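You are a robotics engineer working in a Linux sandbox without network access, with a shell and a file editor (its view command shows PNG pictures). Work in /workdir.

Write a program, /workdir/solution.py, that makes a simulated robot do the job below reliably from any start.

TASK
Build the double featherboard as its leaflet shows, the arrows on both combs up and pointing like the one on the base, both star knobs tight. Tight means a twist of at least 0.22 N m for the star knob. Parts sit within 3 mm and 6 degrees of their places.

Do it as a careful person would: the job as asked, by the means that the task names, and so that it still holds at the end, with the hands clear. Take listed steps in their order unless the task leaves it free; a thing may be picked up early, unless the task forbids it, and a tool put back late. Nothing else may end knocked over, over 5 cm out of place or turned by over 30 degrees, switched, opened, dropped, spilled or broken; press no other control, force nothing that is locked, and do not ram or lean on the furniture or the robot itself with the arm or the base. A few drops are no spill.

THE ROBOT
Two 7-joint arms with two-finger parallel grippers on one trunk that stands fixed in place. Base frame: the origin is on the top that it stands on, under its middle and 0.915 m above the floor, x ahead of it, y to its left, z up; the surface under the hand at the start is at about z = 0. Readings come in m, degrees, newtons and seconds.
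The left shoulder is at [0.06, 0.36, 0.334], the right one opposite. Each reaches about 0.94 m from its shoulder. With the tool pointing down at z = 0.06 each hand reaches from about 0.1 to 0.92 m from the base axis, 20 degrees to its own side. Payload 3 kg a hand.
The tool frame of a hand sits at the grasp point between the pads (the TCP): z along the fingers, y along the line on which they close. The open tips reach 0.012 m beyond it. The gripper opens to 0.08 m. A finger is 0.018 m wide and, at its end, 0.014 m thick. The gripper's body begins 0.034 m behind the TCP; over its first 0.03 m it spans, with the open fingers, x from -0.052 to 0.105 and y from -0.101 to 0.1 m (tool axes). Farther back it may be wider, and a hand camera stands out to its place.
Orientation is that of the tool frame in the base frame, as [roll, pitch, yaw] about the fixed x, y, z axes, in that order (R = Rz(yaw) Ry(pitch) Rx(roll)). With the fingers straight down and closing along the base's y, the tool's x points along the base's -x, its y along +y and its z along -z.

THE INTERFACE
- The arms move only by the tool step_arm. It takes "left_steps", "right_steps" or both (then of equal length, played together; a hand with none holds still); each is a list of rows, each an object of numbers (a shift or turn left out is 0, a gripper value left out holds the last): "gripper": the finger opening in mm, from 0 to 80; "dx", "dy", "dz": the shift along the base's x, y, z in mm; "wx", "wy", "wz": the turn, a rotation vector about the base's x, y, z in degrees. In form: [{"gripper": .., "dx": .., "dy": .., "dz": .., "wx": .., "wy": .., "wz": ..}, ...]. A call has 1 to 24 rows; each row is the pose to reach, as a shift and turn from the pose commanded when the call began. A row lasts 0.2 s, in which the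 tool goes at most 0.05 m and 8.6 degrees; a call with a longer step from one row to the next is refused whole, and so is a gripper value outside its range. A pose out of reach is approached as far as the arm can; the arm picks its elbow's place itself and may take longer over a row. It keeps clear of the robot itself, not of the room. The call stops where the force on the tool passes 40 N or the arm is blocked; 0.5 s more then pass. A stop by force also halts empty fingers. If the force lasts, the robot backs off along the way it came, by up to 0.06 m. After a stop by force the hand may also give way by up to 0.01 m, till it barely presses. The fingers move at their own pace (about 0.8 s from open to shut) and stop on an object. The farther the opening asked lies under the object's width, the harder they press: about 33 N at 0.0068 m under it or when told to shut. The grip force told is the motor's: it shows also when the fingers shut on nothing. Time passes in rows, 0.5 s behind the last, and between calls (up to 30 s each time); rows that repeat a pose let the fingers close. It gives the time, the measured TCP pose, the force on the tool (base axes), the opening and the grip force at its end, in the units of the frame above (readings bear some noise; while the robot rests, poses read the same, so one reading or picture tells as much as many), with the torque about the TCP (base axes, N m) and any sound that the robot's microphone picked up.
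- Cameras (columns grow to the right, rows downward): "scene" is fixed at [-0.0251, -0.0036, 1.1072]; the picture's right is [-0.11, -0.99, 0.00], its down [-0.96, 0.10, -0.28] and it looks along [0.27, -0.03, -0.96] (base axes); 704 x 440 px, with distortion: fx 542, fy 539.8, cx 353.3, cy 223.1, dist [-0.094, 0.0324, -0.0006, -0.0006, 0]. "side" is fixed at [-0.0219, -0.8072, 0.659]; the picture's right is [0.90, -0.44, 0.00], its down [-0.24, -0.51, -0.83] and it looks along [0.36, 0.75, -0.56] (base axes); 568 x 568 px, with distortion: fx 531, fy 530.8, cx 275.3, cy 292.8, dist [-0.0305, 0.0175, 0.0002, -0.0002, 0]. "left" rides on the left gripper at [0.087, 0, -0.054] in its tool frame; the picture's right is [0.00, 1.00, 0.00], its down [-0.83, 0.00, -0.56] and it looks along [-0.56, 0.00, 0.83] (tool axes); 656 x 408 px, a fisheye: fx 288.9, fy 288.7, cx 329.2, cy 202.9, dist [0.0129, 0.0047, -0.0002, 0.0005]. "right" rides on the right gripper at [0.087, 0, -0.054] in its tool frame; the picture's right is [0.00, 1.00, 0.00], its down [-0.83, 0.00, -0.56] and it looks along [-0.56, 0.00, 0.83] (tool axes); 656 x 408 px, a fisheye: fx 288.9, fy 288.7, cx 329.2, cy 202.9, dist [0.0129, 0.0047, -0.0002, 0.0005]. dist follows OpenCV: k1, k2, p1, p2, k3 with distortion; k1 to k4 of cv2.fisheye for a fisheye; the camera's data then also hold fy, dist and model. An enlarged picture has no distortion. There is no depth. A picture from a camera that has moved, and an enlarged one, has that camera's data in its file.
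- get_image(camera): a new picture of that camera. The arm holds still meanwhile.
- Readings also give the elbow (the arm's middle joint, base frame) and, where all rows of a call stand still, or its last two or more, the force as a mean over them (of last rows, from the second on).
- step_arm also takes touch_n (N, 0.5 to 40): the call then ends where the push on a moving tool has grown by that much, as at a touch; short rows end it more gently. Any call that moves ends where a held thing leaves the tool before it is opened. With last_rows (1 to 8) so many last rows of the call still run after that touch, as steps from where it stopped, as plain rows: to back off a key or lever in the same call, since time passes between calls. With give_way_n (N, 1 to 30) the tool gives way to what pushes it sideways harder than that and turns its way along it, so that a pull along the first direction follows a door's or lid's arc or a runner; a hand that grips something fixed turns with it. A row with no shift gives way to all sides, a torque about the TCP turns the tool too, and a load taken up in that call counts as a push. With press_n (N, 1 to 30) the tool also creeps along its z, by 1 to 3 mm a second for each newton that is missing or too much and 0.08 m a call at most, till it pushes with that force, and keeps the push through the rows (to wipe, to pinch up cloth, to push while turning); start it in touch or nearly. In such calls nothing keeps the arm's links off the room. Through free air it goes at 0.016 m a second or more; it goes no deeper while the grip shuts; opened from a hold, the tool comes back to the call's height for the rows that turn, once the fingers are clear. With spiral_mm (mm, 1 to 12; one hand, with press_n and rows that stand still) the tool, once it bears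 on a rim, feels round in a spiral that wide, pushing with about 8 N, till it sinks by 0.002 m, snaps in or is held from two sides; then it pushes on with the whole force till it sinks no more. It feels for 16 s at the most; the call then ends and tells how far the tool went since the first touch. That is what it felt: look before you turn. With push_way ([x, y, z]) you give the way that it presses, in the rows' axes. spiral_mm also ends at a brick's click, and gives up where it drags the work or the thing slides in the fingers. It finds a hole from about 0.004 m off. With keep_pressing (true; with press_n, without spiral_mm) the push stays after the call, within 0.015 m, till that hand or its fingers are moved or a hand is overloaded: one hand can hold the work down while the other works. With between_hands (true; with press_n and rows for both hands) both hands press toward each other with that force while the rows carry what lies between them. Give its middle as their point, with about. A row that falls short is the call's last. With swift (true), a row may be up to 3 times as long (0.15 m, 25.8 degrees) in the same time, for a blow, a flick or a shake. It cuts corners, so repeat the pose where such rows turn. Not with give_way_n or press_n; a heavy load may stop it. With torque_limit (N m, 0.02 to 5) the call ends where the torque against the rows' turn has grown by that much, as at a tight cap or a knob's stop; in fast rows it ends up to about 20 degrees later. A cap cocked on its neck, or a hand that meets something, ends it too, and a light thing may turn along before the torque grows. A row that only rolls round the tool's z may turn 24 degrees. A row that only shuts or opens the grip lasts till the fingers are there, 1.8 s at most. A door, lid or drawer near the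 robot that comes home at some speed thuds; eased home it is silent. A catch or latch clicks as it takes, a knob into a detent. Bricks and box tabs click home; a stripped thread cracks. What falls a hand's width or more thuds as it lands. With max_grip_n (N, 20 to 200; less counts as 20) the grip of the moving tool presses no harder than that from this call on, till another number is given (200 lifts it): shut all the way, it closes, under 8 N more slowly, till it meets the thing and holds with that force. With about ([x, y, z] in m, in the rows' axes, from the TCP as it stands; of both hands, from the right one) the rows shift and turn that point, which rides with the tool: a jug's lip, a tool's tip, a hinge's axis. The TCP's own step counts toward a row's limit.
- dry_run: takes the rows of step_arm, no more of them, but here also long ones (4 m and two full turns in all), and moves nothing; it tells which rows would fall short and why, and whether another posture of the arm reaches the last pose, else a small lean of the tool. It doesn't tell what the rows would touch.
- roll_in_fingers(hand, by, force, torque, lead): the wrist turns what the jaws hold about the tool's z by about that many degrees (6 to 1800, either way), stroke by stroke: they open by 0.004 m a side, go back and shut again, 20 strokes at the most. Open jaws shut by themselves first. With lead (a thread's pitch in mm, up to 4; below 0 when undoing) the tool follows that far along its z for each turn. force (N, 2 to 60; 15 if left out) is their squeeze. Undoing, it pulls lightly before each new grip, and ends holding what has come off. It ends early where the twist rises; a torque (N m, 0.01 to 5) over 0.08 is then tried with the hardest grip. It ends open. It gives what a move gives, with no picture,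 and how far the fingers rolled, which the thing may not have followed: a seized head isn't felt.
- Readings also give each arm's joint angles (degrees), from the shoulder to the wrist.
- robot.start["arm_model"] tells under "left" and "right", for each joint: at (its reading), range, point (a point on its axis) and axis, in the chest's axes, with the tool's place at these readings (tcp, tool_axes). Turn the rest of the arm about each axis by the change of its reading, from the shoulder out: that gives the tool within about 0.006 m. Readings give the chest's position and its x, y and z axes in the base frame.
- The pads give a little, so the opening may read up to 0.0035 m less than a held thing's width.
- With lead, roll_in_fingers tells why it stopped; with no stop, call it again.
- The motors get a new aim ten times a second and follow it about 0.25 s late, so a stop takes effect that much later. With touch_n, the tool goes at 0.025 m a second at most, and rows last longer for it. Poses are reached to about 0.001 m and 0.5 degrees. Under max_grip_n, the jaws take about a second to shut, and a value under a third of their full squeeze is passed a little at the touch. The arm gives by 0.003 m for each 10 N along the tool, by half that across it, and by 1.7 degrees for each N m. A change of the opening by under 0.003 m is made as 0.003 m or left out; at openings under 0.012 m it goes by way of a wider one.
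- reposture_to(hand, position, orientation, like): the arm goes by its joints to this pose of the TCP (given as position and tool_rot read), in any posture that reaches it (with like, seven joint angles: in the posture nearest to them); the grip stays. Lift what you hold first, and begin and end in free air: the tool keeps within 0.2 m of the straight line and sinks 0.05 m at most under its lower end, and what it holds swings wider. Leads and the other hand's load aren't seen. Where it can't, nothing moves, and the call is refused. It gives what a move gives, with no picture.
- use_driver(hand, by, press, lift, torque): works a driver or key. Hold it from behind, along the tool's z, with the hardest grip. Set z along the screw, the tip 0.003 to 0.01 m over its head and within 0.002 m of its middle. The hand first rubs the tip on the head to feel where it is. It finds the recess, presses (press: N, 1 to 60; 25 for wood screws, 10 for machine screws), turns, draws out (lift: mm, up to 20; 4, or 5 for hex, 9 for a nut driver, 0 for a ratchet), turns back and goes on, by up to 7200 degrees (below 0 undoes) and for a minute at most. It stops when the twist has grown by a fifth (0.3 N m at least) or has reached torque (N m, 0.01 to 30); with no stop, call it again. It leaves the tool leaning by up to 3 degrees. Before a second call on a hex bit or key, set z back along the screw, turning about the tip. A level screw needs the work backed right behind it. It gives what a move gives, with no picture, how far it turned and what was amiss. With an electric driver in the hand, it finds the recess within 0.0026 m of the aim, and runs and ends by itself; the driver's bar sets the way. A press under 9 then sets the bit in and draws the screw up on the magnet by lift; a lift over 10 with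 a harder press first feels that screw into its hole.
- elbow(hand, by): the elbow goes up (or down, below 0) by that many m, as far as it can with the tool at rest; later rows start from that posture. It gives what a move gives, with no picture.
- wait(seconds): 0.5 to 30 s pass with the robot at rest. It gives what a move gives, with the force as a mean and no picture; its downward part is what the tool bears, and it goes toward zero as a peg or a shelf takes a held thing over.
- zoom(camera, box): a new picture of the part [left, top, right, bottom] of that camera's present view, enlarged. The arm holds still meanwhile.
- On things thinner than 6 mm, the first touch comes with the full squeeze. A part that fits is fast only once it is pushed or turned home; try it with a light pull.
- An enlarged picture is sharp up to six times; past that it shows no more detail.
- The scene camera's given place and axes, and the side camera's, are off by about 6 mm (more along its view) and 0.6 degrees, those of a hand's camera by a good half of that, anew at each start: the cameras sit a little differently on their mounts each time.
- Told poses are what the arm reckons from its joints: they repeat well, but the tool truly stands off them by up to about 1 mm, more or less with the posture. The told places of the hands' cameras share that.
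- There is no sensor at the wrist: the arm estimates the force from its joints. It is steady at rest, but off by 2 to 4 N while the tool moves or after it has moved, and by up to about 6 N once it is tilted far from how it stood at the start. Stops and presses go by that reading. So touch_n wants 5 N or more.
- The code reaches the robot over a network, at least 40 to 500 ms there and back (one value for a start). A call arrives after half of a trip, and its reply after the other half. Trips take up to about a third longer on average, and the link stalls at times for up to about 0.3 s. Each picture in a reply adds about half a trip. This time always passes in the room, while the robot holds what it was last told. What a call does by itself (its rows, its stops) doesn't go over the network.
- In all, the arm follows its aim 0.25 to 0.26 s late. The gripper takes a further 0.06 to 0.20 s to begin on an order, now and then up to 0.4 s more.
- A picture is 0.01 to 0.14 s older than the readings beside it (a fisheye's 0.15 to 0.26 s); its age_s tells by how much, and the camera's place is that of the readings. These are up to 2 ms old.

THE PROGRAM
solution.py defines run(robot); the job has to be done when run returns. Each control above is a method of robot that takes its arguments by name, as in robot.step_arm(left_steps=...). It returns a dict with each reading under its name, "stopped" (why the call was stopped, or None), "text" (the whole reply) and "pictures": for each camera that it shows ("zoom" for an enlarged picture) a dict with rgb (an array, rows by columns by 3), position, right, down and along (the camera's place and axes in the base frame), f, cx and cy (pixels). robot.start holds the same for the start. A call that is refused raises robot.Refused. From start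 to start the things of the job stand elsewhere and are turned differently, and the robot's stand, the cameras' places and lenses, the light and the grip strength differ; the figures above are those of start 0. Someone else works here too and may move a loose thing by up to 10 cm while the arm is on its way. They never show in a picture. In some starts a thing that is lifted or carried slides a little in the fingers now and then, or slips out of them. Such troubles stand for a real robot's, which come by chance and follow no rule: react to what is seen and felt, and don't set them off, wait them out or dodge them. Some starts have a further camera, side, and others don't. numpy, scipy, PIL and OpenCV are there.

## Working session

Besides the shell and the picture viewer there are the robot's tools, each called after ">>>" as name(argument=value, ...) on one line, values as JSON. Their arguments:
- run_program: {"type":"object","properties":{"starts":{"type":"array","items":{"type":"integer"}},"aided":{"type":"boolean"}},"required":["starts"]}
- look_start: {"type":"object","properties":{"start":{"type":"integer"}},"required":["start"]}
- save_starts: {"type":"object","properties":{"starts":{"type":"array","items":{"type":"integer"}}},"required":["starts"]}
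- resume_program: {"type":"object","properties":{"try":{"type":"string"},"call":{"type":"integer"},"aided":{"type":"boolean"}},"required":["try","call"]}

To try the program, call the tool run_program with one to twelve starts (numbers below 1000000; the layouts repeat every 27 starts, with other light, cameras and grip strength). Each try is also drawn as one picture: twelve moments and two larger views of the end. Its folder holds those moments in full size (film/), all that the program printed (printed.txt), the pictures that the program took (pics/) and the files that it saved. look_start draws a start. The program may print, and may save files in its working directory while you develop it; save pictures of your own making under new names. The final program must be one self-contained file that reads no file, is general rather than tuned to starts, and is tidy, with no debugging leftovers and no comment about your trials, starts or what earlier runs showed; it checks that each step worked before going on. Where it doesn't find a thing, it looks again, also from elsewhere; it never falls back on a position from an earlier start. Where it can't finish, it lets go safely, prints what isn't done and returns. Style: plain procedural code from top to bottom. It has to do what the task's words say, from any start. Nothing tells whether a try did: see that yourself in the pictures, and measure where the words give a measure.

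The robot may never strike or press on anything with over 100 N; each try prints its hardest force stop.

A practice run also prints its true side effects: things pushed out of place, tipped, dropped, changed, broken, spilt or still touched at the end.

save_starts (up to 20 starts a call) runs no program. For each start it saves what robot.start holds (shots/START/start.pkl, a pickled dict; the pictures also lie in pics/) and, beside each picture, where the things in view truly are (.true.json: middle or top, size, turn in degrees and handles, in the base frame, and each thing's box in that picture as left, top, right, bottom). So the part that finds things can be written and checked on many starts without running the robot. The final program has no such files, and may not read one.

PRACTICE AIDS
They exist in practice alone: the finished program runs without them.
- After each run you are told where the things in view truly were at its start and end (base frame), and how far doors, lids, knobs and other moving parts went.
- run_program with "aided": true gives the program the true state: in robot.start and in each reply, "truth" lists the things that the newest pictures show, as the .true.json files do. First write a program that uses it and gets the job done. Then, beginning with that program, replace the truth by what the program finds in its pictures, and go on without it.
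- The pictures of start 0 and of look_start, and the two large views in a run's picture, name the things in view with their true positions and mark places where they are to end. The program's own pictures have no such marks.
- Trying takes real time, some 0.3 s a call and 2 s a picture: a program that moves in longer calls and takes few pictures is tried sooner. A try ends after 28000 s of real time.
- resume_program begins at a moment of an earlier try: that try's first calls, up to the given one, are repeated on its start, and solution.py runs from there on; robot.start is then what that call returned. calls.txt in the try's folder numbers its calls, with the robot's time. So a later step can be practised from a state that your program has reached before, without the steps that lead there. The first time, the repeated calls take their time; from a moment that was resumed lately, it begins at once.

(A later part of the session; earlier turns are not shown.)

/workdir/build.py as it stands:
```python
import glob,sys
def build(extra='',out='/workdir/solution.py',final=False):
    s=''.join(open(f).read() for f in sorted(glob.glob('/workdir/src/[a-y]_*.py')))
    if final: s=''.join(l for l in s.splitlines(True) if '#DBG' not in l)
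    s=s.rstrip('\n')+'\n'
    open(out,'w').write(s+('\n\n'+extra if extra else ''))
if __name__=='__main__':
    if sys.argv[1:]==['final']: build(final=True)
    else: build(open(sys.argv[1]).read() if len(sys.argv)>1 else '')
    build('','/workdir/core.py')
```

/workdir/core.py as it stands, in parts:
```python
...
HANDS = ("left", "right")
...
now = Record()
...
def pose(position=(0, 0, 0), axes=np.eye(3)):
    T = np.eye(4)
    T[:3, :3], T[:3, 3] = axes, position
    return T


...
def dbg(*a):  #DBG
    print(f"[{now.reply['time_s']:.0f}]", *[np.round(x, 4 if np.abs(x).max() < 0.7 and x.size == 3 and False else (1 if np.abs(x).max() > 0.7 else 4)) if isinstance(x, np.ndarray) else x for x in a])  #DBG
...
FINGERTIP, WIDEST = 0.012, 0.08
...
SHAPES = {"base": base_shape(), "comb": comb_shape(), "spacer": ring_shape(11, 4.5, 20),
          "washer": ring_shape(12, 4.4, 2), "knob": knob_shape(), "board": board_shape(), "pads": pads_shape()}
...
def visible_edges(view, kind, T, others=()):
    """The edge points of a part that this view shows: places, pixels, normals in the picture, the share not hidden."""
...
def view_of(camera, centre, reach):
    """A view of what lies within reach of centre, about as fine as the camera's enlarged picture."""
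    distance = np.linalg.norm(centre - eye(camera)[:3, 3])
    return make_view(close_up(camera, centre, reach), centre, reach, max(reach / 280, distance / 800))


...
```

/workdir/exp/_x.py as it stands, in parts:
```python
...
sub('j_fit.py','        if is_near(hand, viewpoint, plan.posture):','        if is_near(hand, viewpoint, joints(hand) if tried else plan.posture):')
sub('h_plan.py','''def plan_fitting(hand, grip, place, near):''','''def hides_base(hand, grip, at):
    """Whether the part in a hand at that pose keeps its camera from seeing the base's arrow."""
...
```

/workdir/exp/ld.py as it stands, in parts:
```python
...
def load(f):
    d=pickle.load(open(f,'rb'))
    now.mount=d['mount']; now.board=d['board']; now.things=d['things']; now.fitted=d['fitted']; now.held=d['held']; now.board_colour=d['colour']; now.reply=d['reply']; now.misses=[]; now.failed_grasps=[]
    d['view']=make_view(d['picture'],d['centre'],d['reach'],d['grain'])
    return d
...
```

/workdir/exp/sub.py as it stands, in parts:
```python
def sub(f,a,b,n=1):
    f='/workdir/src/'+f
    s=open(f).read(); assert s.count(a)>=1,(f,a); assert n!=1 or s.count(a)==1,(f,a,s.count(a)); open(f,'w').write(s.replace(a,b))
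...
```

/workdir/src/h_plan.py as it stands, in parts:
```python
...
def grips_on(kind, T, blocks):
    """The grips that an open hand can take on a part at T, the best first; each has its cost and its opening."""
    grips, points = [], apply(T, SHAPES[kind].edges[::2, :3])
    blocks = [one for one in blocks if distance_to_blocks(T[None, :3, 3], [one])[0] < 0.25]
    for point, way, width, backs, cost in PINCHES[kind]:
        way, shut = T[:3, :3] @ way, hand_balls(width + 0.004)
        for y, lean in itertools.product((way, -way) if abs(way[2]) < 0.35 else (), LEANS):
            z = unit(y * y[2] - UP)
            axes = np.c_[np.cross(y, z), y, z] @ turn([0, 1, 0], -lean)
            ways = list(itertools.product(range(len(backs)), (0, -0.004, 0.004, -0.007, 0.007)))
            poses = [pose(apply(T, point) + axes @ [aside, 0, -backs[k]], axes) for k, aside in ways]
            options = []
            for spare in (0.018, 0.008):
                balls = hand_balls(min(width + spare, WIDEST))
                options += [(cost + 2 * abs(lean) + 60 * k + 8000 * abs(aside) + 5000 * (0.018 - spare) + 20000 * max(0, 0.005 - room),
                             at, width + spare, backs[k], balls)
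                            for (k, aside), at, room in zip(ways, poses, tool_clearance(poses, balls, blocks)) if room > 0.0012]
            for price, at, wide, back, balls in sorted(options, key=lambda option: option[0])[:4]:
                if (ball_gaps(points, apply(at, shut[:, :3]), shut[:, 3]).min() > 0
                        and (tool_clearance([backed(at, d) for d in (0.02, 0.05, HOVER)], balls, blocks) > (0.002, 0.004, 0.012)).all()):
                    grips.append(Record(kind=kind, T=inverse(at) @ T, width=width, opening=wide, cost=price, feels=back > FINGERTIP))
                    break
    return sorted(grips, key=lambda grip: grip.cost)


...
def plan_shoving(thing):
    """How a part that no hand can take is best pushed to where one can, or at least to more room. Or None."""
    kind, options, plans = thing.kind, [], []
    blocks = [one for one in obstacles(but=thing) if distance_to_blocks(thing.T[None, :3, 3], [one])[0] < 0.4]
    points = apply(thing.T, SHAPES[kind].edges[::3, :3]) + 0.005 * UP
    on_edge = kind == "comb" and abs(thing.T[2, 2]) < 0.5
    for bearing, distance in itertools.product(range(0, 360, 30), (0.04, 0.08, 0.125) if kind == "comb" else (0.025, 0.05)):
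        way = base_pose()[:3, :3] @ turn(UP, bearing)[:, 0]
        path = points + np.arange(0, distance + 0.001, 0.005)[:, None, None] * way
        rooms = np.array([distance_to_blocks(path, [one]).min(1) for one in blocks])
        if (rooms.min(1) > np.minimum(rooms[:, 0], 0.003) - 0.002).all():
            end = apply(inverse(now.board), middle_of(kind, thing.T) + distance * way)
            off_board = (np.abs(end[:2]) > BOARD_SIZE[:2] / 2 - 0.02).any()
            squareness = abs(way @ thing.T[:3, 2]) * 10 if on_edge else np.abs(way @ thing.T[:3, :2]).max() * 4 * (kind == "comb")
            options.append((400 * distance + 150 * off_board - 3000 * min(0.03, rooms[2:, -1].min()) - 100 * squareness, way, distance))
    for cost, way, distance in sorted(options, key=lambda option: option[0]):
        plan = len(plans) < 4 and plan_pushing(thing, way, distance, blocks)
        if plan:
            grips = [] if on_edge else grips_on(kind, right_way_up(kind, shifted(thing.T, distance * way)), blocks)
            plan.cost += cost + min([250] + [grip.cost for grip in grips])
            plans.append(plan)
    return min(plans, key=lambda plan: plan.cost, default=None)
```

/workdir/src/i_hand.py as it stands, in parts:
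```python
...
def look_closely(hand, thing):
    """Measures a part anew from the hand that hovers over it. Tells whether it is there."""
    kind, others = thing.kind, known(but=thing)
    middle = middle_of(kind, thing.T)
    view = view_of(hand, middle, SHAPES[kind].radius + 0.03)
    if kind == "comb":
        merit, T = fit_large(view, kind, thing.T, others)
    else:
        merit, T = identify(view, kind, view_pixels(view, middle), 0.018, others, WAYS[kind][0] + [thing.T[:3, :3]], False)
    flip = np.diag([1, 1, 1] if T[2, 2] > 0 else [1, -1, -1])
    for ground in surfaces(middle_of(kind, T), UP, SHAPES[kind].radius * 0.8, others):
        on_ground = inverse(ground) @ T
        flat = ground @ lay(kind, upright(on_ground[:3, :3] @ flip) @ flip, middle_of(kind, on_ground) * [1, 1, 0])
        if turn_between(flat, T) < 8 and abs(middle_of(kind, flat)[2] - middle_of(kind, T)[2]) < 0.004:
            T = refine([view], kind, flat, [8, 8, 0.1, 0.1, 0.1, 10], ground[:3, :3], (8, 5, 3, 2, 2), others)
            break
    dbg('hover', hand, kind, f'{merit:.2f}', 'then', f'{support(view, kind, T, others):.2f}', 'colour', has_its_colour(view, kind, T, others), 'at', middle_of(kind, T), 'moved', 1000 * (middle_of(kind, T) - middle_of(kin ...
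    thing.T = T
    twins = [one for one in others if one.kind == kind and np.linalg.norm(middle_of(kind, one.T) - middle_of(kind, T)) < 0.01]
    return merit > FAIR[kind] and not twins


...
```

```bash
cd /workdir; grep -E '^\[(1[01][0-9][0-9]|12[0-9][0-9])\]' runs/032_start89/printed.txt | cut -c1-200; awk '{ if (match($0,/[0-9]+\.[0-9]+ s/)) print }' runs/032_start89/calls.txt | head -0; grep -nE ' 12[45][0-9]\.[0-9]' runs/032_start89/calls.txt | cut -c1-260; python3 - <<'EOF'
import pickle,glob
for f in sorted(glob.glob('/workdir/runs/032_start89/v*_1[0-3]??_inspect.pkl')):
    r=pickle.load(open(f,'rb'))['reply']; print(f[-22:],r['left_joint angles'],r['left_force'],r['left_torque'],r['left_elbow'])
EOF
```

```text
[1004] held right knob 0.37 0.47 shift [0.3 0.2 0.7] turn [-0.1  0.3 -1.2]
[1013] grasp left knob True opening 0.0354 off [-0.1 -0.4 -0.7]
[1024] base left 0.56 at [0.3101 0.0492 0.0123] moved [ 0.1334  0.2401 -0.0507] yaw 0.2
[1024] held left knob 0.05 0.53 shift [ 1.2 -0.   1.5] turn [0.4297 0.3471 0.4728]
[1024] fitting left yaw 0 drop 0 cost -35
[1032] over the stud [-0.2 -0.2  5.5]
[1035] lowered [-0.8 45.2 73.2] stopped in row 10 (left hand): the force on the tool changed by as much as was asked; the commanded pose now lies on the row's line, as far along as the tool got
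[1047] base left 0.50 at [0.31   0.0501 0.0121] moved [-0.1  0.9 -0.2] yaw 0.6
[1047] inspect left second knob 0.59 True off [-0.1 -0.5  6.5] tilt 0.1 yaw 2.7
[1051] base left 0.52 at [0.3099 0.0501 0.0122] moved [-0.0594 -0.0019  0.1138] yaw 0.3
[1051] inspect left second knob 0.61 True off [-0.1 -0.3  6.3] tilt 0.1 yaw 3.0
[1060] STOP step_arm stopped in row 3 (left hand): the force on the tool passed its limit at 40 N (the readings are from after the stop); the commanded pose is now the mea
[1060] stroke left 3 3 snug True to go 6.3 opening 0.0355 twist -0.01 [-1.4, 4.3, 5.2]
[1081] wring False [ 19  -1  12   0  -7   3  16  19  16  -1 -28  15] [355 355 355 355 355 355 355 355 355 355 355 355 355] idle 0.19 force [-1.5, 6.6, 9.4] 18.0
[1092] stroke left -20 -201 snug False to go 6.3 opening 0.0355 twist 0.3 [6.1, -1.1, 1.3]
[1105] stroke left -21 -200 snug False to go 5.6 opening 0.0355 twist 0.28 [0.9, 2.5, 5.2]
[1121] stroke left -21 -201 snug False to go 5.0 opening 0.0355 twist 0.12 [0.3, 1.6, 4.3]
[1134] stroke left -22 -201 snug False to go 4.4 opening 0.0355 twist 0.24 [0.1, 2.6, 3.2]
[1146] stroke left -22 -202 snug False to go 3.8 opening 0.0355 twist 0.2 [-3.5, 2.7, 5.3]
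[1159] stroke left -23 -202 snug False to go 3.1 opening 0.0355 twist 0.14 [-4.1, 6.8, 6.2]
[1173] stroke left -23 -203 snug False to go 2.5 opening 0.0355 twist 0.07 [0.0, 5.4, 6.9]
[1186] stroke left -23 -203 snug False to go 1.9 opening 0.0355 twist 0.02 [-0.4, 5.6, 7.0]
[1198] stroke left -23 -204 snug False to go 1.3 opening 0.0355 twist 0.19 [0.4, 5.9, 6.3]
[1206] STOP step_arm stopped in row 3 (left hand): the force on the tool passed its limit at 40 N (the readings are from after the stop); the commanded pose is now the mea
[1206] stroke left -24 -24 snug True to go 0.6 opening 0.0355 twist 0.34 [1.3, 2.0, 1.1]
[1227] wring False [ -7  -4  -1  -5  -5 -19 -35 -21   6 -10  -5 -26] [355 355 355 355 355 355 355 355 355 355 355 355 355] idle 0.21 force [-0.6, 0.5, -0.1] 18.3
[1232] base left 0.57 at [0.3089 0.0505 0.0121] moved [-1.   0.4 -0.1] yaw 0.7
[1232] inspect left second knob 0.66 True off [-0.4828  0.1629  0.3239] tilt 0.1 yaw 11.7
[1232] base left 0.57 at [0.3089 0.0512 0.012 ] moved [ 0.0104  0.6656 -0.093 ] yaw 1.8
[1232] inspect left second knob 0.64 True off [ 0.0855 -0.4975  0.5506] tilt 0.0 yaw 10.7
[1247] stroke left -47 -227 snug False to go 0.6 opening 0.0355 twist 0.19 [-0.1, 2.8, 8.9]
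[1255] STOP step_arm stopped in row 2 (left hand): the force on the tool passed its limit at 40 N (the readings are from after the stop); the commanded pose is now the mea
[1255] stroke left -47 -47 snug True to go -0.1 opening 0.0355 twist 0.22 [-1.0, 1.5, 2.3]
[1277] wring False [  4  21   0  10   0 -11  -1  -1   2  10  10 -11] [355 355 355 355 355 355 355 355 355 355 355 355 355] idle 0.2 force [-1.0, 1.9, 1.3] 17.8
[1283] STOP step_arm stopped in row 3 (left hand): the force on the tool passed its limit at 40 N (the readings are from after the stop); the commanded pose is now the mea
[1283] stroke left -11 -11 snug True to go -0.2 opening 0.0357 twist 0.16 [-0.9, 1.0, 0.2]
731:731 1241.4 s step_arm
732:732 1246.8 s step_arm
733:733 1248.5 s step_arm
734:734 1251.2 s step_arm
735:735 1252.5 s step_arm
736:736 1254.1 s step_arm
737:737 1255.1 s step_arm
738:738 1256.4 s step_arm
739:739 1257.9 s step_arm
740:740 1258.9 s step_arm
/v092_1047_inspect.pkl [-4.7, -16.1, 57.6, 161.5, 27.1, 30.4, 27.7] [-0.1, 1.7, 0.4] [-0.31, -0.22, 0.26] [0.0199, 0.287, 0.6501]
/v094_1051_inspect.pkl [-5.6, -14.8, 58.1, 161.7, 26.6, 28.8, 28.0] [-0.8, 0.3, 0.7] [-0.08, -0.22, 0.29] [0.0279, 0.2869, 0.651]
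/v096_1232_inspect.pkl [-81.5, 14.4, 122.6, 161.6, -26.1, 28.9, 65.0] [0.8, 1.0, -0.4] [-0.22, -0.06, 0.14] [0.1341, 0.385, 0.651]
/v098_1232_inspect.pkl [-81.5, 14.4, 122.6, 161.6, -26.1, 28.9, 65.0] [0.8, 1.0, -0.4] [-0.22, -0.06, 0.14] [0.1341, 0.385, 0.651]
/v100_1309_inspect.pkl [-14.7, -20.0, 69.4, 160.9, 37.4, 32.3, 20.2] [0.5, 1.4, -0.5] [-0.28, -0.05, 0.15] [0.001, 0.2651, 0.6411]
/v102_1313_inspect.pkl [-12.7, -19.6, 67.4, 161.3, 36.2, 31.6, 21.5] [0.6, 0.9, 0.1] [-0.11, -0.25, 0.22] [0.0028, 0.2691, 0.6422]
/v104_1340_inspect.pkl [-17.4, -23.3, 73.3, 160.6, 42.5, 34.2, 17.2] [0.5, 2.1, -1.0] [-0.31, -0.07, 0.37] [-0.0151, 0.2541, 0.634]
/v105_1340_inspect.pkl [-17.4, -23.3, 73.3, 160.6, 42.5, 34.2, 17.2] [0.5, 2.1, -1.0] [-0.31, -0.07, 0.37] [-0.0151, 0.2541, 0.634]
/v107_1346_inspect.pkl [-7.5, 2.7, 61.4, 150.2, -5.6, 28.7, 58.8] [0.1, 1.9, 0.8] [-0.26, -0.12, 0.11] [0.124, 0.2948, 0.6482]
/v109_1371_inspect.pkl [-5.3, 4.1, 58.9, 149.9, -7.9, 28.5, 60.5] [0.8, 1.6, -1.6] [-0.17, -0.07, 0.14] [0.131, 0.2962, 0.646]
/v110_1371_inspect.pkl [-5.3, 4.1, 58.9, 149.9, -7.9, 28.5, 60.5] [0.8, 1.6, -1.6] [-0.17, -0.07, 0.14] [0.131, 0.2962, 0.646]
```

```bash
cd /workdir; grep -E '^(\[(6[2-9][0-9]|[7-9][0-9][0-9]|1[012][0-9][0-9])\]|At|Look)' runs/032_start83/printed.txt | grep -v '\] base\|inspect' | sed -E "s/\('(knob|base)[^)]*\),? ?//g" | cut -c1-200; ls runs/032_start83/*hover.jpg | tail -12 | tr '\n' ' '
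```

```text
At the lower comb: dropped on purpose
At the first spacer: dropped on purpose
At the first spacer: no hand can take the spacer at [0.293 0.037 0.037], so it was pushed
At the first spacer: no hand can take the spacer at [0.293 0.037 0.037], so it was pushed
[622] held left washer 0.71 0.71 shift [-0.5915  0.6476  0.4011] turn [ 0.6  0.9 -0. ]
[622] fitting left yaw 0 drop 0.006 cost 94
[626] DROP first washer 0.029 -0.017
At the first washer: dropped on purpose
[636] scan left [0.3372 0.0292 0.012 ] [('washer', [360, -235, 21], 0, 0.8), ]
[654] on top left []
[662] scan left [0.3338 0.1903 0.012 ] [('washer', [360, -235, 21], 0, 0.8), ]
[692] scan right [ 0.3339 -0.2497  0.012 ] [('washer', [360, -235, 21], 0, 0.8), ]
[711] scan right [ 0.1588  0.0002 -0.    ] [('washer', [360, -235, 21], 0, 0.8), ]
[726] on top right [('washer', [339, 28, 73], 6, 0.41)]
At the first washer: the washer can neither be taken nor pushed clear
[733] scan right [0.3392 0.028  0.012 ] [('washer', [360, -235, 21], 0, 0.8), ]
[752] on top right []
[762] scan left [0.3338 0.1903 0.012 ] [('washer', [360, -235, 21], 0, 0.8), ]
[791] scan right [ 0.3339 -0.2497  0.012 ] [('washer', [360, -235, 21], 0, 0.83), ]
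[811] scan right [ 0.1588  0.0002 -0.    ] [('washer', [360, -235, 21], 0, 0.83), ]
[826] on top right []
[834] scan right [ 0.309  -0.4997 -0.    ] [('washer', [360, -235, 21], 0, 0.83), ]
[849] scan left [0.3586 0.4503 0.    ] [('washer', [360, -235, 21], 0, 0.83), ]
[871] scan right [0.3388 0.0003 0.012 ] [('washer', [360, -235, 21], 0, 0.83), ]
[880] on top right []
[888] scan right [ 0.339  -0.2797  0.012 ] [('washer', [360, -234, 21], 2, 0.64), ]
[929] scan left [0.3387 0.2803 0.012 ] [('washer', [360, -234, 21], 2, 0.64), ]
[988] scan left [0.3388 0.0003 0.012 ] [('washer', [360, -234, 21], 2, 0.64), ]
[1000] on top left [('washer', [340, 30, 72], 7, 0.54)]
[1000] plan right washer plan_fitting lean 1 yaw -45 cost 32 234
[1011] hover right washer 0.73 then 0.72 colour True at [ 0.3599 -0.2349  0.021 ] moved [-0.0067 -0.5032  0.0837] tilt 0
[1024] grasp right washer True opening 0.0235 off [-0.1  0.2  1.1]
[1033] held right washer 0.76 0.76 shift [0.3144 0.5326 0.0858] turn [-0.0222 -0.6319 -0.0009]
[1033] fitting right yaw 0 drop 0.006 cost 36
[1042] over the stud [-0.5 -0.7  5.2]
[1045] lowered [-0.5 44.9 71.1] None
[1047] seated [-0.4 44.8 68.3] goal 0.07 None
[1051] plan right washer plan_fitting lean 3 yaw -30 cost 191 267
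[1057] hover right washer 0.62 then 0.59 colour True at [0.3381 0.0272 0.0734] moved [-1.6 -2.5  1.5] tilt 7
[1072] grasp right washer True opening 0.0 off [-0.0004  0.0387  0.4847]
At the second washer: the right hand got no proper hold of a washer
[1080] scan right [0.3397 0.0296 0.012 ] [('washer', [386, 29, 13], 0, 0.95)]
[1100] on top right [('washer', [386, 29, 13], 0, 0.95)]
[1100] plan left washer plan_fitting lean 10 yaw 15 cost 154 253
[1110] hover left washer 0.75 then 0.73 colour True at [0.3839 0.029  0.013 ] moved [-1.8  0.1  0.1] tilt 0
[1124] STOP step_arm stopped in row 1 (left hand): the force on the tool passed its limit at 40 N (the readings are from after the stop); the commanded pose is now the mea
[1124] grasp left washer True opening 0.0 off [0.8 0.3 0.8]
At the second washer: the left hand got no proper hold of a washer
[1134] scan left [0.3856 0.0289 0.012 ] [('washer', [379, 26, 13], 0, 0.95)]
[1157] on top right [('washer', [379, 26, 13], 0, 0.95)]
[1157] plan right washer plan_fitting lean 0 yaw 0 cost 147 226
[1165] hover right washer 0.00 then 0.06 colour False at [0.335  0.0336 0.0726] moved [-44.1   8.1  59.5] tilt 16
At the second washer: the washer is not where it was
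[1170] scan right [0.3791 0.0256 0.012 ] [('washer', [382, 26, 13], 0, 0.94)]
[1190] on top right [('washer', [382, 26, 13], 0, 0.94)]
[1190] plan left washer plan_fitting lean 10 yaw -165 cost 151 286
[1202] hover left washer 0.84 then 0.80 colour True at [0.3845 0.027  0.013 ] moved [ 2.3  1.3 -0.1] tilt 0
[1216] grasp left washer True opening 0.0 off [-1.  -0.8  0.5]
At the second washer: the left hand got no proper hold of a washer
[1229] scan left [0.3822 0.0257 0.012 ] [('washer', [376, 30, 13], 0, 0.95)]
[1245] on top left [('washer', [376, 30, 13], 0, 0.95)]
[1245] plan right washer plan_fitting lean 10 yaw -180 cost 151 295
[1257] hover right washer 0.84 then 0.83 colour True at [0.3783 0.0302 0.013 ] moved [ 2.3 -0.  -0.1] tilt 0
[1271] grasp right washer True opening 0.0221 off [ 0.002   0.6939 -0.2948]
[1282] held right washer 0.81 0.81 shift [ 0.309   0.5782 -0.0395] turn [ 0.1702  0.0099 -0.1201]
[1282] fitting right yaw 0 drop 0.002 cost 18
[1290] over the stud [-0.5 -0.3  4.5]
[1293] lowered [  0.1 -45.   71.1] None
[1297] seated [ -0.1 -44.9  64.1] goal 0.066 None
At the first knob: dropped on purpose
runs/032_start83/v042_503_hover.jpg runs/032_start83/v052_601_hover.jpg runs/032_start83/v073_1011_hover.jpg runs/032_start83/v078_1057_hover.jpg runs/032_start83/v082_1110_hover.jpg runs/032_start83/v086_1165_hover.jpg runs/032_start83/v090_1202_hover.jpg runs/032_start83/v094_1257_hover.jpg runs/032_start83/v099_1316_hover.jpg runs/032_start83/v105_1386_hover.jpg runs/032_start83/v119_1694_hover.jpg runs/032_start83/v120_1707_hover.jpg 
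```

```bash
cd /workdir; python3 - <<'EOF'
import pickle,glob,re,os
import numpy as np
for d in sorted(glob.glob('/workdir/runs/02[2-9]*')+glob.glob('/workdir/runs/03*')):
    txt=open(d+'/printed.txt').read()
    marks=re.findall(r'\[(\d+)\] inspect (left|right) (first|second) knob \S+ True',txt)
    out=[]
    last=None
    for t,h,k in marks:
        fs=glob.glob(f'{d}/v*_{t}_inspect.pkl')
        if not fs: continue
        r=pickle.load(open(fs[0],'rb'))['reply']; q=np.round(r[h+'_joint angles'][:6]).astype(int).tolist()
        if last is None or last[0]!=h or last[2]!=k or max(abs(np.array(q)-last[1]))>12: out.append(f"{h[0]}{k[0]} y={r[h+'_position'][1]:.2f} {q}")
        last=(h,q,k)
    if out: print(os.path.basename(d), txt.count('passed its limit'),' | '.join(out))
EOF
```

```text
023_start56 0 lf y=-0.04 [38, 7, 20, 142, -6, 31] | rf y=-0.05 [31, -23, 24, 155, 7, 43] | rf y=-0.05 [27, -4, 25, 156, 3, 27] | rs y=0.04 [42, 7, 16, 142, -4, 32] | rs y=0.04 [29, 9, 28, 142, -8, 30] | rf y=-0.05 [25, -3, 27, 156, 3, 27]
024_start57 0 lf y=0.01 [-72, 5, 131, 155, -8, 28] | lf y=0.01 [-24, -33, 92, 151, 54, 42] | ls y=0.10 [34, -17, 23, 169, 14, 27] | lf y=0.01 [26, -3, 36, 155, 4, 28]
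024_start60 0 lf y=-0.04 [40, 7, 18, 142, -4, 31] | ls y=0.05 [12, -5, 40, 156, 7, 28] | lf y=-0.04 [18, 9, 38, 142, -10, 31]
029_start58 0 rf y=0.05 [63, 4, 1, 146, -1, 30] | rs y=0.14 [66, 15, 3, 129, -1, 36] | rs y=0.14 [26, 5, 45, 128, -13, 48] | rs y=0.15 [33, 20, 35, 128, -19, 37] | rf y=0.06 [33, 6, 30, 145, -6, 30]
029_start79 0 rf y=0.01 [51, -2, 11, 153, 0, 28] | lf y=0.01 [49, -21, 15, 154, 0, 44] | lf y=0.01 [47, -3, 14, 156, 2, 28] | ls y=0.10 [10, -22, 51, 167, 33, 32] | ls y=0.10 [26, -16, 32, 168, 18, 26] | lf y=0.01 [29, -3, 32, 156, 4, 28]
031_start82 0 rf y=-0.04 [56, -4, -4, 156, 0, 28] | rs y=0.05 [54, 6, 4, 142, -2, 31] | rs y=0.05 [42, 8, 17, 142, -5, 31] | rf y=-0.04 [37, -3, 15, 155, 2, 27]
031_start89 0 rf y=0.01 [46, 2, 9, 148, -1, 30] | rf y=0.01 [22, 4, 32, 148, -5, 28] | rs y=0.09 [30, 14, 30, 133, -14, 35] | rf y=0.01 [42, 3, 14, 148, -2, 29]
031_start91 0 lf y=0.10 [23, -12, 26, 164, 10, 27] | lf y=0.10 [39, -10, 7, 164, 2, 26] | lf y=0.10 [19, -10, 30, 164, 12, 26] | rs y=0.19 [61, 24, 5, 115, -3, 41] | rf y=0.10 [60, 14, 2, 132, 0, 34]
031_start98 0 rf y=0.00 [52, 1, 4, 149, -1, 29] | ls y=0.09 [24, -10, 24, 162, 9, 27] | lf y=0.01 [19, 2, 35, 150, -3, 29]
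032_start83 1 rf y=-0.05 [40, -4, 11, 156, 2, 28] | rf y=-0.05 [-14, -7, 68, 156, 14, 27] | rf y=-0.04 [-30, -36, 90, 152, 57, 44] | rs y=0.04 [22, 8, 36, 142, -8, 32] | rf y=-0.04 [23, -4, 29, 156, 4, 27]
032_start89 4 rf y=0.00 [47, 2, 9, 148, 0, 30] | rf y=0.00 [19, 4, 36, 149, -6, 28] | ls y=0.09 [-5, -16, 58, 162, 27, 30] | ls y=0.09 [-82, 14, 123, 162, -26, 29] | ls y=0.10 [-15, -20, 69, 161, 37, 32] | lf y=0.01 [-8, 3, 61, 150, -6, 29]
```

```bash
cd /workdir/exp; python3 - <<'EOF'
from sub import *
sub('h_plan.py','''            ways = list(itertools.product(range(len(backs)), (0, -0.004, 0.004, -0.007, 0.007)))
''','''            # Leaning fingers that stand on the ground reach a flat part only with their low corner.
            slope = axes[:, 0] @ T[:3, 2]
            ways = [(k, aside) for k in range(len(backs)) for aside in (0, -0.004, 0.004, -0.007, 0.007)
                    if backs[k] < FINGERTIP or 0.009 * abs(slope) - aside * slope < 0.0008]
''')
sub('h_plan.py','''else (0.025, 0.05)):''','''else (0.025, 0.05, 0.09)):''')
sub('i_hand.py','''    """Measures a part anew from the hand that hovers over it. Tells whether it is there."""''','''    """Measures a part anew from the hand that hovers over it, unless others hide it. Tells whether it is there."""''')
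sub('i_hand.py','''    view = view_of(hand, middle, SHAPES[kind].radius + 0.03)
''','''    view = view_of(hand, middle, SHAPES[kind].radius + 0.03)
    if 0 < len(visible_edges(view, kind, thing.T)[0]) and visible_edges(view, kind, thing.T, others)[3] < 0.3:
        dbg('hover hidden')  #DBG
        return True
''')
EOF
cd ..; cat exp/p1.sh; cat exp/p1.py; cat exp/p2.py | head -60
```

```text
export OMP_NUM_THREADS=1 OPENBLAS_NUM_THREADS=1
python3 p1.py 0 > p1a.txt & python3 p1.py 1 > p1b.txt; wait
cat p1a.txt p1b.txt | sort -n | python3 -c "
import sys,re
for l in sys.stdin:
    h,*r=l.strip().split(' ',2); parts=r[1].split(' | ')
    s=' | '.join(re.sub(r' [\d.]+s$','',p) for p in parts if 'FAIL' in p or not re.match(r'.:.f l(\d|10|11) g\d\d? c(-?\d\d?|[123]\d\d) ',p) and not re.match(r'c:.h l\d+ g\d\d? ',p))
    if s: print(h,r[0],s)"
import sys; sys.path.insert(0,'/workdir')
from core import *
import core
from lib import *
import time
np.set_printoptions(precision=3,suppress=True,linewidth=160)
def world(i):
    st=load_start(i); now.reply=st; now.random=np.random.default_rng(0); now.held=dict.fromkeys(HANDS); now.fitted={}; now.misses=[]; now.failed_grasps=[]; now.things=[]
    b=true_board(i); now.board=pose([b[0],b[1],0]); add_thing('base',pose([b[0]-0.05,b[1],0.012]),1)
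    add_thing('comb',pose([b[0]-0.075-0.0145,b[1]+0.234,0.02]),1); add_thing('comb',pose([b[0]+0.055+0.0145,b[1]+0.234,0.034],turn([0,1,0],180)),1)
    for p in true_parts(i):
        k=p['kind']
        if k in SMALL:
            t=p['tilt'] if p['tilt']>8 else 0
            if t in (0,180): R=turn(UP,p['yaw']+90)@turn([0,1,0],t)
            else: R=turn(UP,p['yaw']+(0 if k=='spacer' else KY))@turn([0,1,0],t)@turn(UP,30)
            z=0.02 if k=='washer' else (0.012 if p['centre'][2]>0.02 else 0)
            add_thing(k,lay(k,R,np.r_[p['centre'][:2],z]),1)
KY=90
if __name__=='__main__':
  for i in range(int(sys.argv[1]),27,2):
    world(i); out=[]; t0=time.time()
    for n,place in enumerate(PLACES):
        for rnd in range(4):
            th=lying(place.kind)[0]; t=time.time()
            try: pl=plan_picking(th,place)
            except Trouble as e: out.append('FAIL '+str(e)); forget(th); break
            lean=angle(pl.at[:3,2],-UP)
            out.append(f"{place.kind[0]}:{pl.hand[0]}{pl.sequel.__name__[5]} l{lean:.0f} g{pl.grip.cost:.0f} c{pl.cost:.0f} {time.time()-t:.1f}s")
            forget(th)
            if pl.sequel is plan_setting_down:
                for rest in RESTS[th.kind]:
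                    sd=plan_setting_down(pl.hand,pl.grip,rest,pl.posture)
                    if sd: break
                R=right_way_up(th.kind,sd.T)[:3,:3]
                if rest==0: R=upright(R)
                add_thing(th.kind,lay(th.kind,R,np.r_[middle_of(th.kind,sd.T)[:2],0.012]),2)
            else: break
        now.fitted[place.name]=Record(kind=place.kind,T=pose(place.spot))
    print(i,round(time.time()-t0),' | '.join(out),flush=True)
from p1 import *
def story(i,kind,n=0):
    world(i)
    places=[p for p in PLACES]
    ths=sorted([t for t in now.things if t.kind==kind],key=lambda t:-10.0*(angle(t.T[:3,2],UP)>8)+t.T[2,3])
    th=ths[n]; place=[p for p in PLACES if p.kind==kind][1]
    for p in PLACES[:PLACES.index(place)]:
        now.fitted[p.name]=Record(kind=p.kind,T=pose(p.spot))
        forget([t for t in now.things if t.kind==p.kind and t is not th][0])
    print(i,'board',now.board[:2,3],kind,middle_of(kind,th.T),th.T[:3,2])
    for rnd in range(5):
        t=time.time()
        try: pl=plan_picking(th,place)
        except Trouble as e: print('  FAIL',e); return th
        print(f"  {pl.hand} {pl.sequel.__name__} lean {angle(pl.at[:3,2],-UP):.0f} z {pl.at[:3,2]} g{pl.grip.cost:.0f} c{pl.cost:.0f} {time.time()-t:.1f}s")
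        forget(th)
        if pl.sequel is not plan_setting_down: return
        for rest,slack in [(rest, 18) for rest in RESTS[kind]] + [(0, 180)]:
            sd=plan_setting_down(pl.hand,pl.grip,rest,pl.posture,slack)
            if sd: break
        R=right_way_up(th.kind,sd.T)[:3,:3]
        if rest==0 or rest==180: R=upright(R@np.diag([1,1,1] if R[2,2]>0 else [1,-1,-1]))@np.diag([1,1,1] if R[2,2]>0 else [1,-1,-1])
        else: z=unit(R[:,2]*[1,1,0]); R=turn(np.cross(R[:,2],z)+1e-9,angle(R[:,2],z))@R
        th=add_thing(th.kind,lay(th.kind,R,np.r_[middle_of(th.kind,sd.T)[:2],0.012]),2)
        print('   -> rest',rest,middle_of(kind,th.T),th.T[:3,2])
if __name__=='__main__':
    for a in sys.argv[1:]:
        i,k=a.split(':'); story(int(i),{'s':'spacer','k':'knob','w':'washer'}[k])
```

```bash
cd /workdir/exp; python3 - <<'EOF'
from sub import *
sub('i_hand.py','''    if 0 < len(visible_edges(view, kind, thing.T)[0]) and visible_edges(view, kind, thing.T, others)[3] < 0.3:''','''    if visible_edges(view, kind, thing.T, others)[3] < 0.3:''')
s=open('p1.py').read()
s=s.replace("now.things=[]\n","now.things=[]; now.seat={h:pose([0.087,0,-0.054]) for h in HANDS}\n",1).replace("Record(kind=place.kind,T=pose(place.spot))","Record(kind=place.kind,spot=place.spot,T=pose(place.spot))")
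open('p1.py','w').write(s)
s=open('p2.py').read().replace("Record(kind=p.kind,T=pose(p.spot))","Record(kind=p.kind,spot=p.spot,T=pose(p.spot))"); open('p2.py','w').write(s)
EOF
cd ..; python3 build.py; cd exp; time sh p1.sh
```

```text
1 14 k:rf l0 g106 c292
3 20 c:rf l22 g96 c298 | k:ls l10 g60 c425 | k:rs l35 g115 c241
4 18 c:rf l22 g96 c310
5 16 c:rf l22 g96 c302
6 20 s:rs l0 g80 c313 | s:rs l42 g116 c238
8 19 s:ls l0 g80 c254 | s:rs l42 g116 c235
9 17 c:rf l22 g96 c311
10 23 k:rs l0 g40 c191 | k:rs l35 g117 c241
11 22 s:rs l15 g175 c483 | s:rs l35 g102 c254 | k:ls l22 g44 c252
13 17 k:rs l48 g244 c335
14 16 k:ls l10 g20 c229
16 15 s:rs l0 g80 c281 | s:rs l42 g116 c259 | k:lf l0 g110 c276
17 19 s:rs l0 g80 c276 | s:rs l28 g88 c254 | k:ls l0 g104 c335
18 15 k:lf l0 g143 c196
19 16 c:rf l22 g96 c300
20 13 c:rf l22 g96 c310
21 15 c:rf l22 g96 c313
22 19 s:ls l28 g238 c609 | s:rs l42 g116 c239 | k:rs l28 g96 c372
23 14 s:ls l22 g173 c417 | s:rs l28 g88 c250
24 16 k:ls l10 g20 c204
25 17 c:rf l22 g96 c296 | k:rh l10 g60 c431
26 16 k:lf l0 g110 c195
real	3m58.967s
user	7m20.961s
sys	0m1.437s
```

```bash
cd /workdir; python3 build.py
```

```text
(no output)
```

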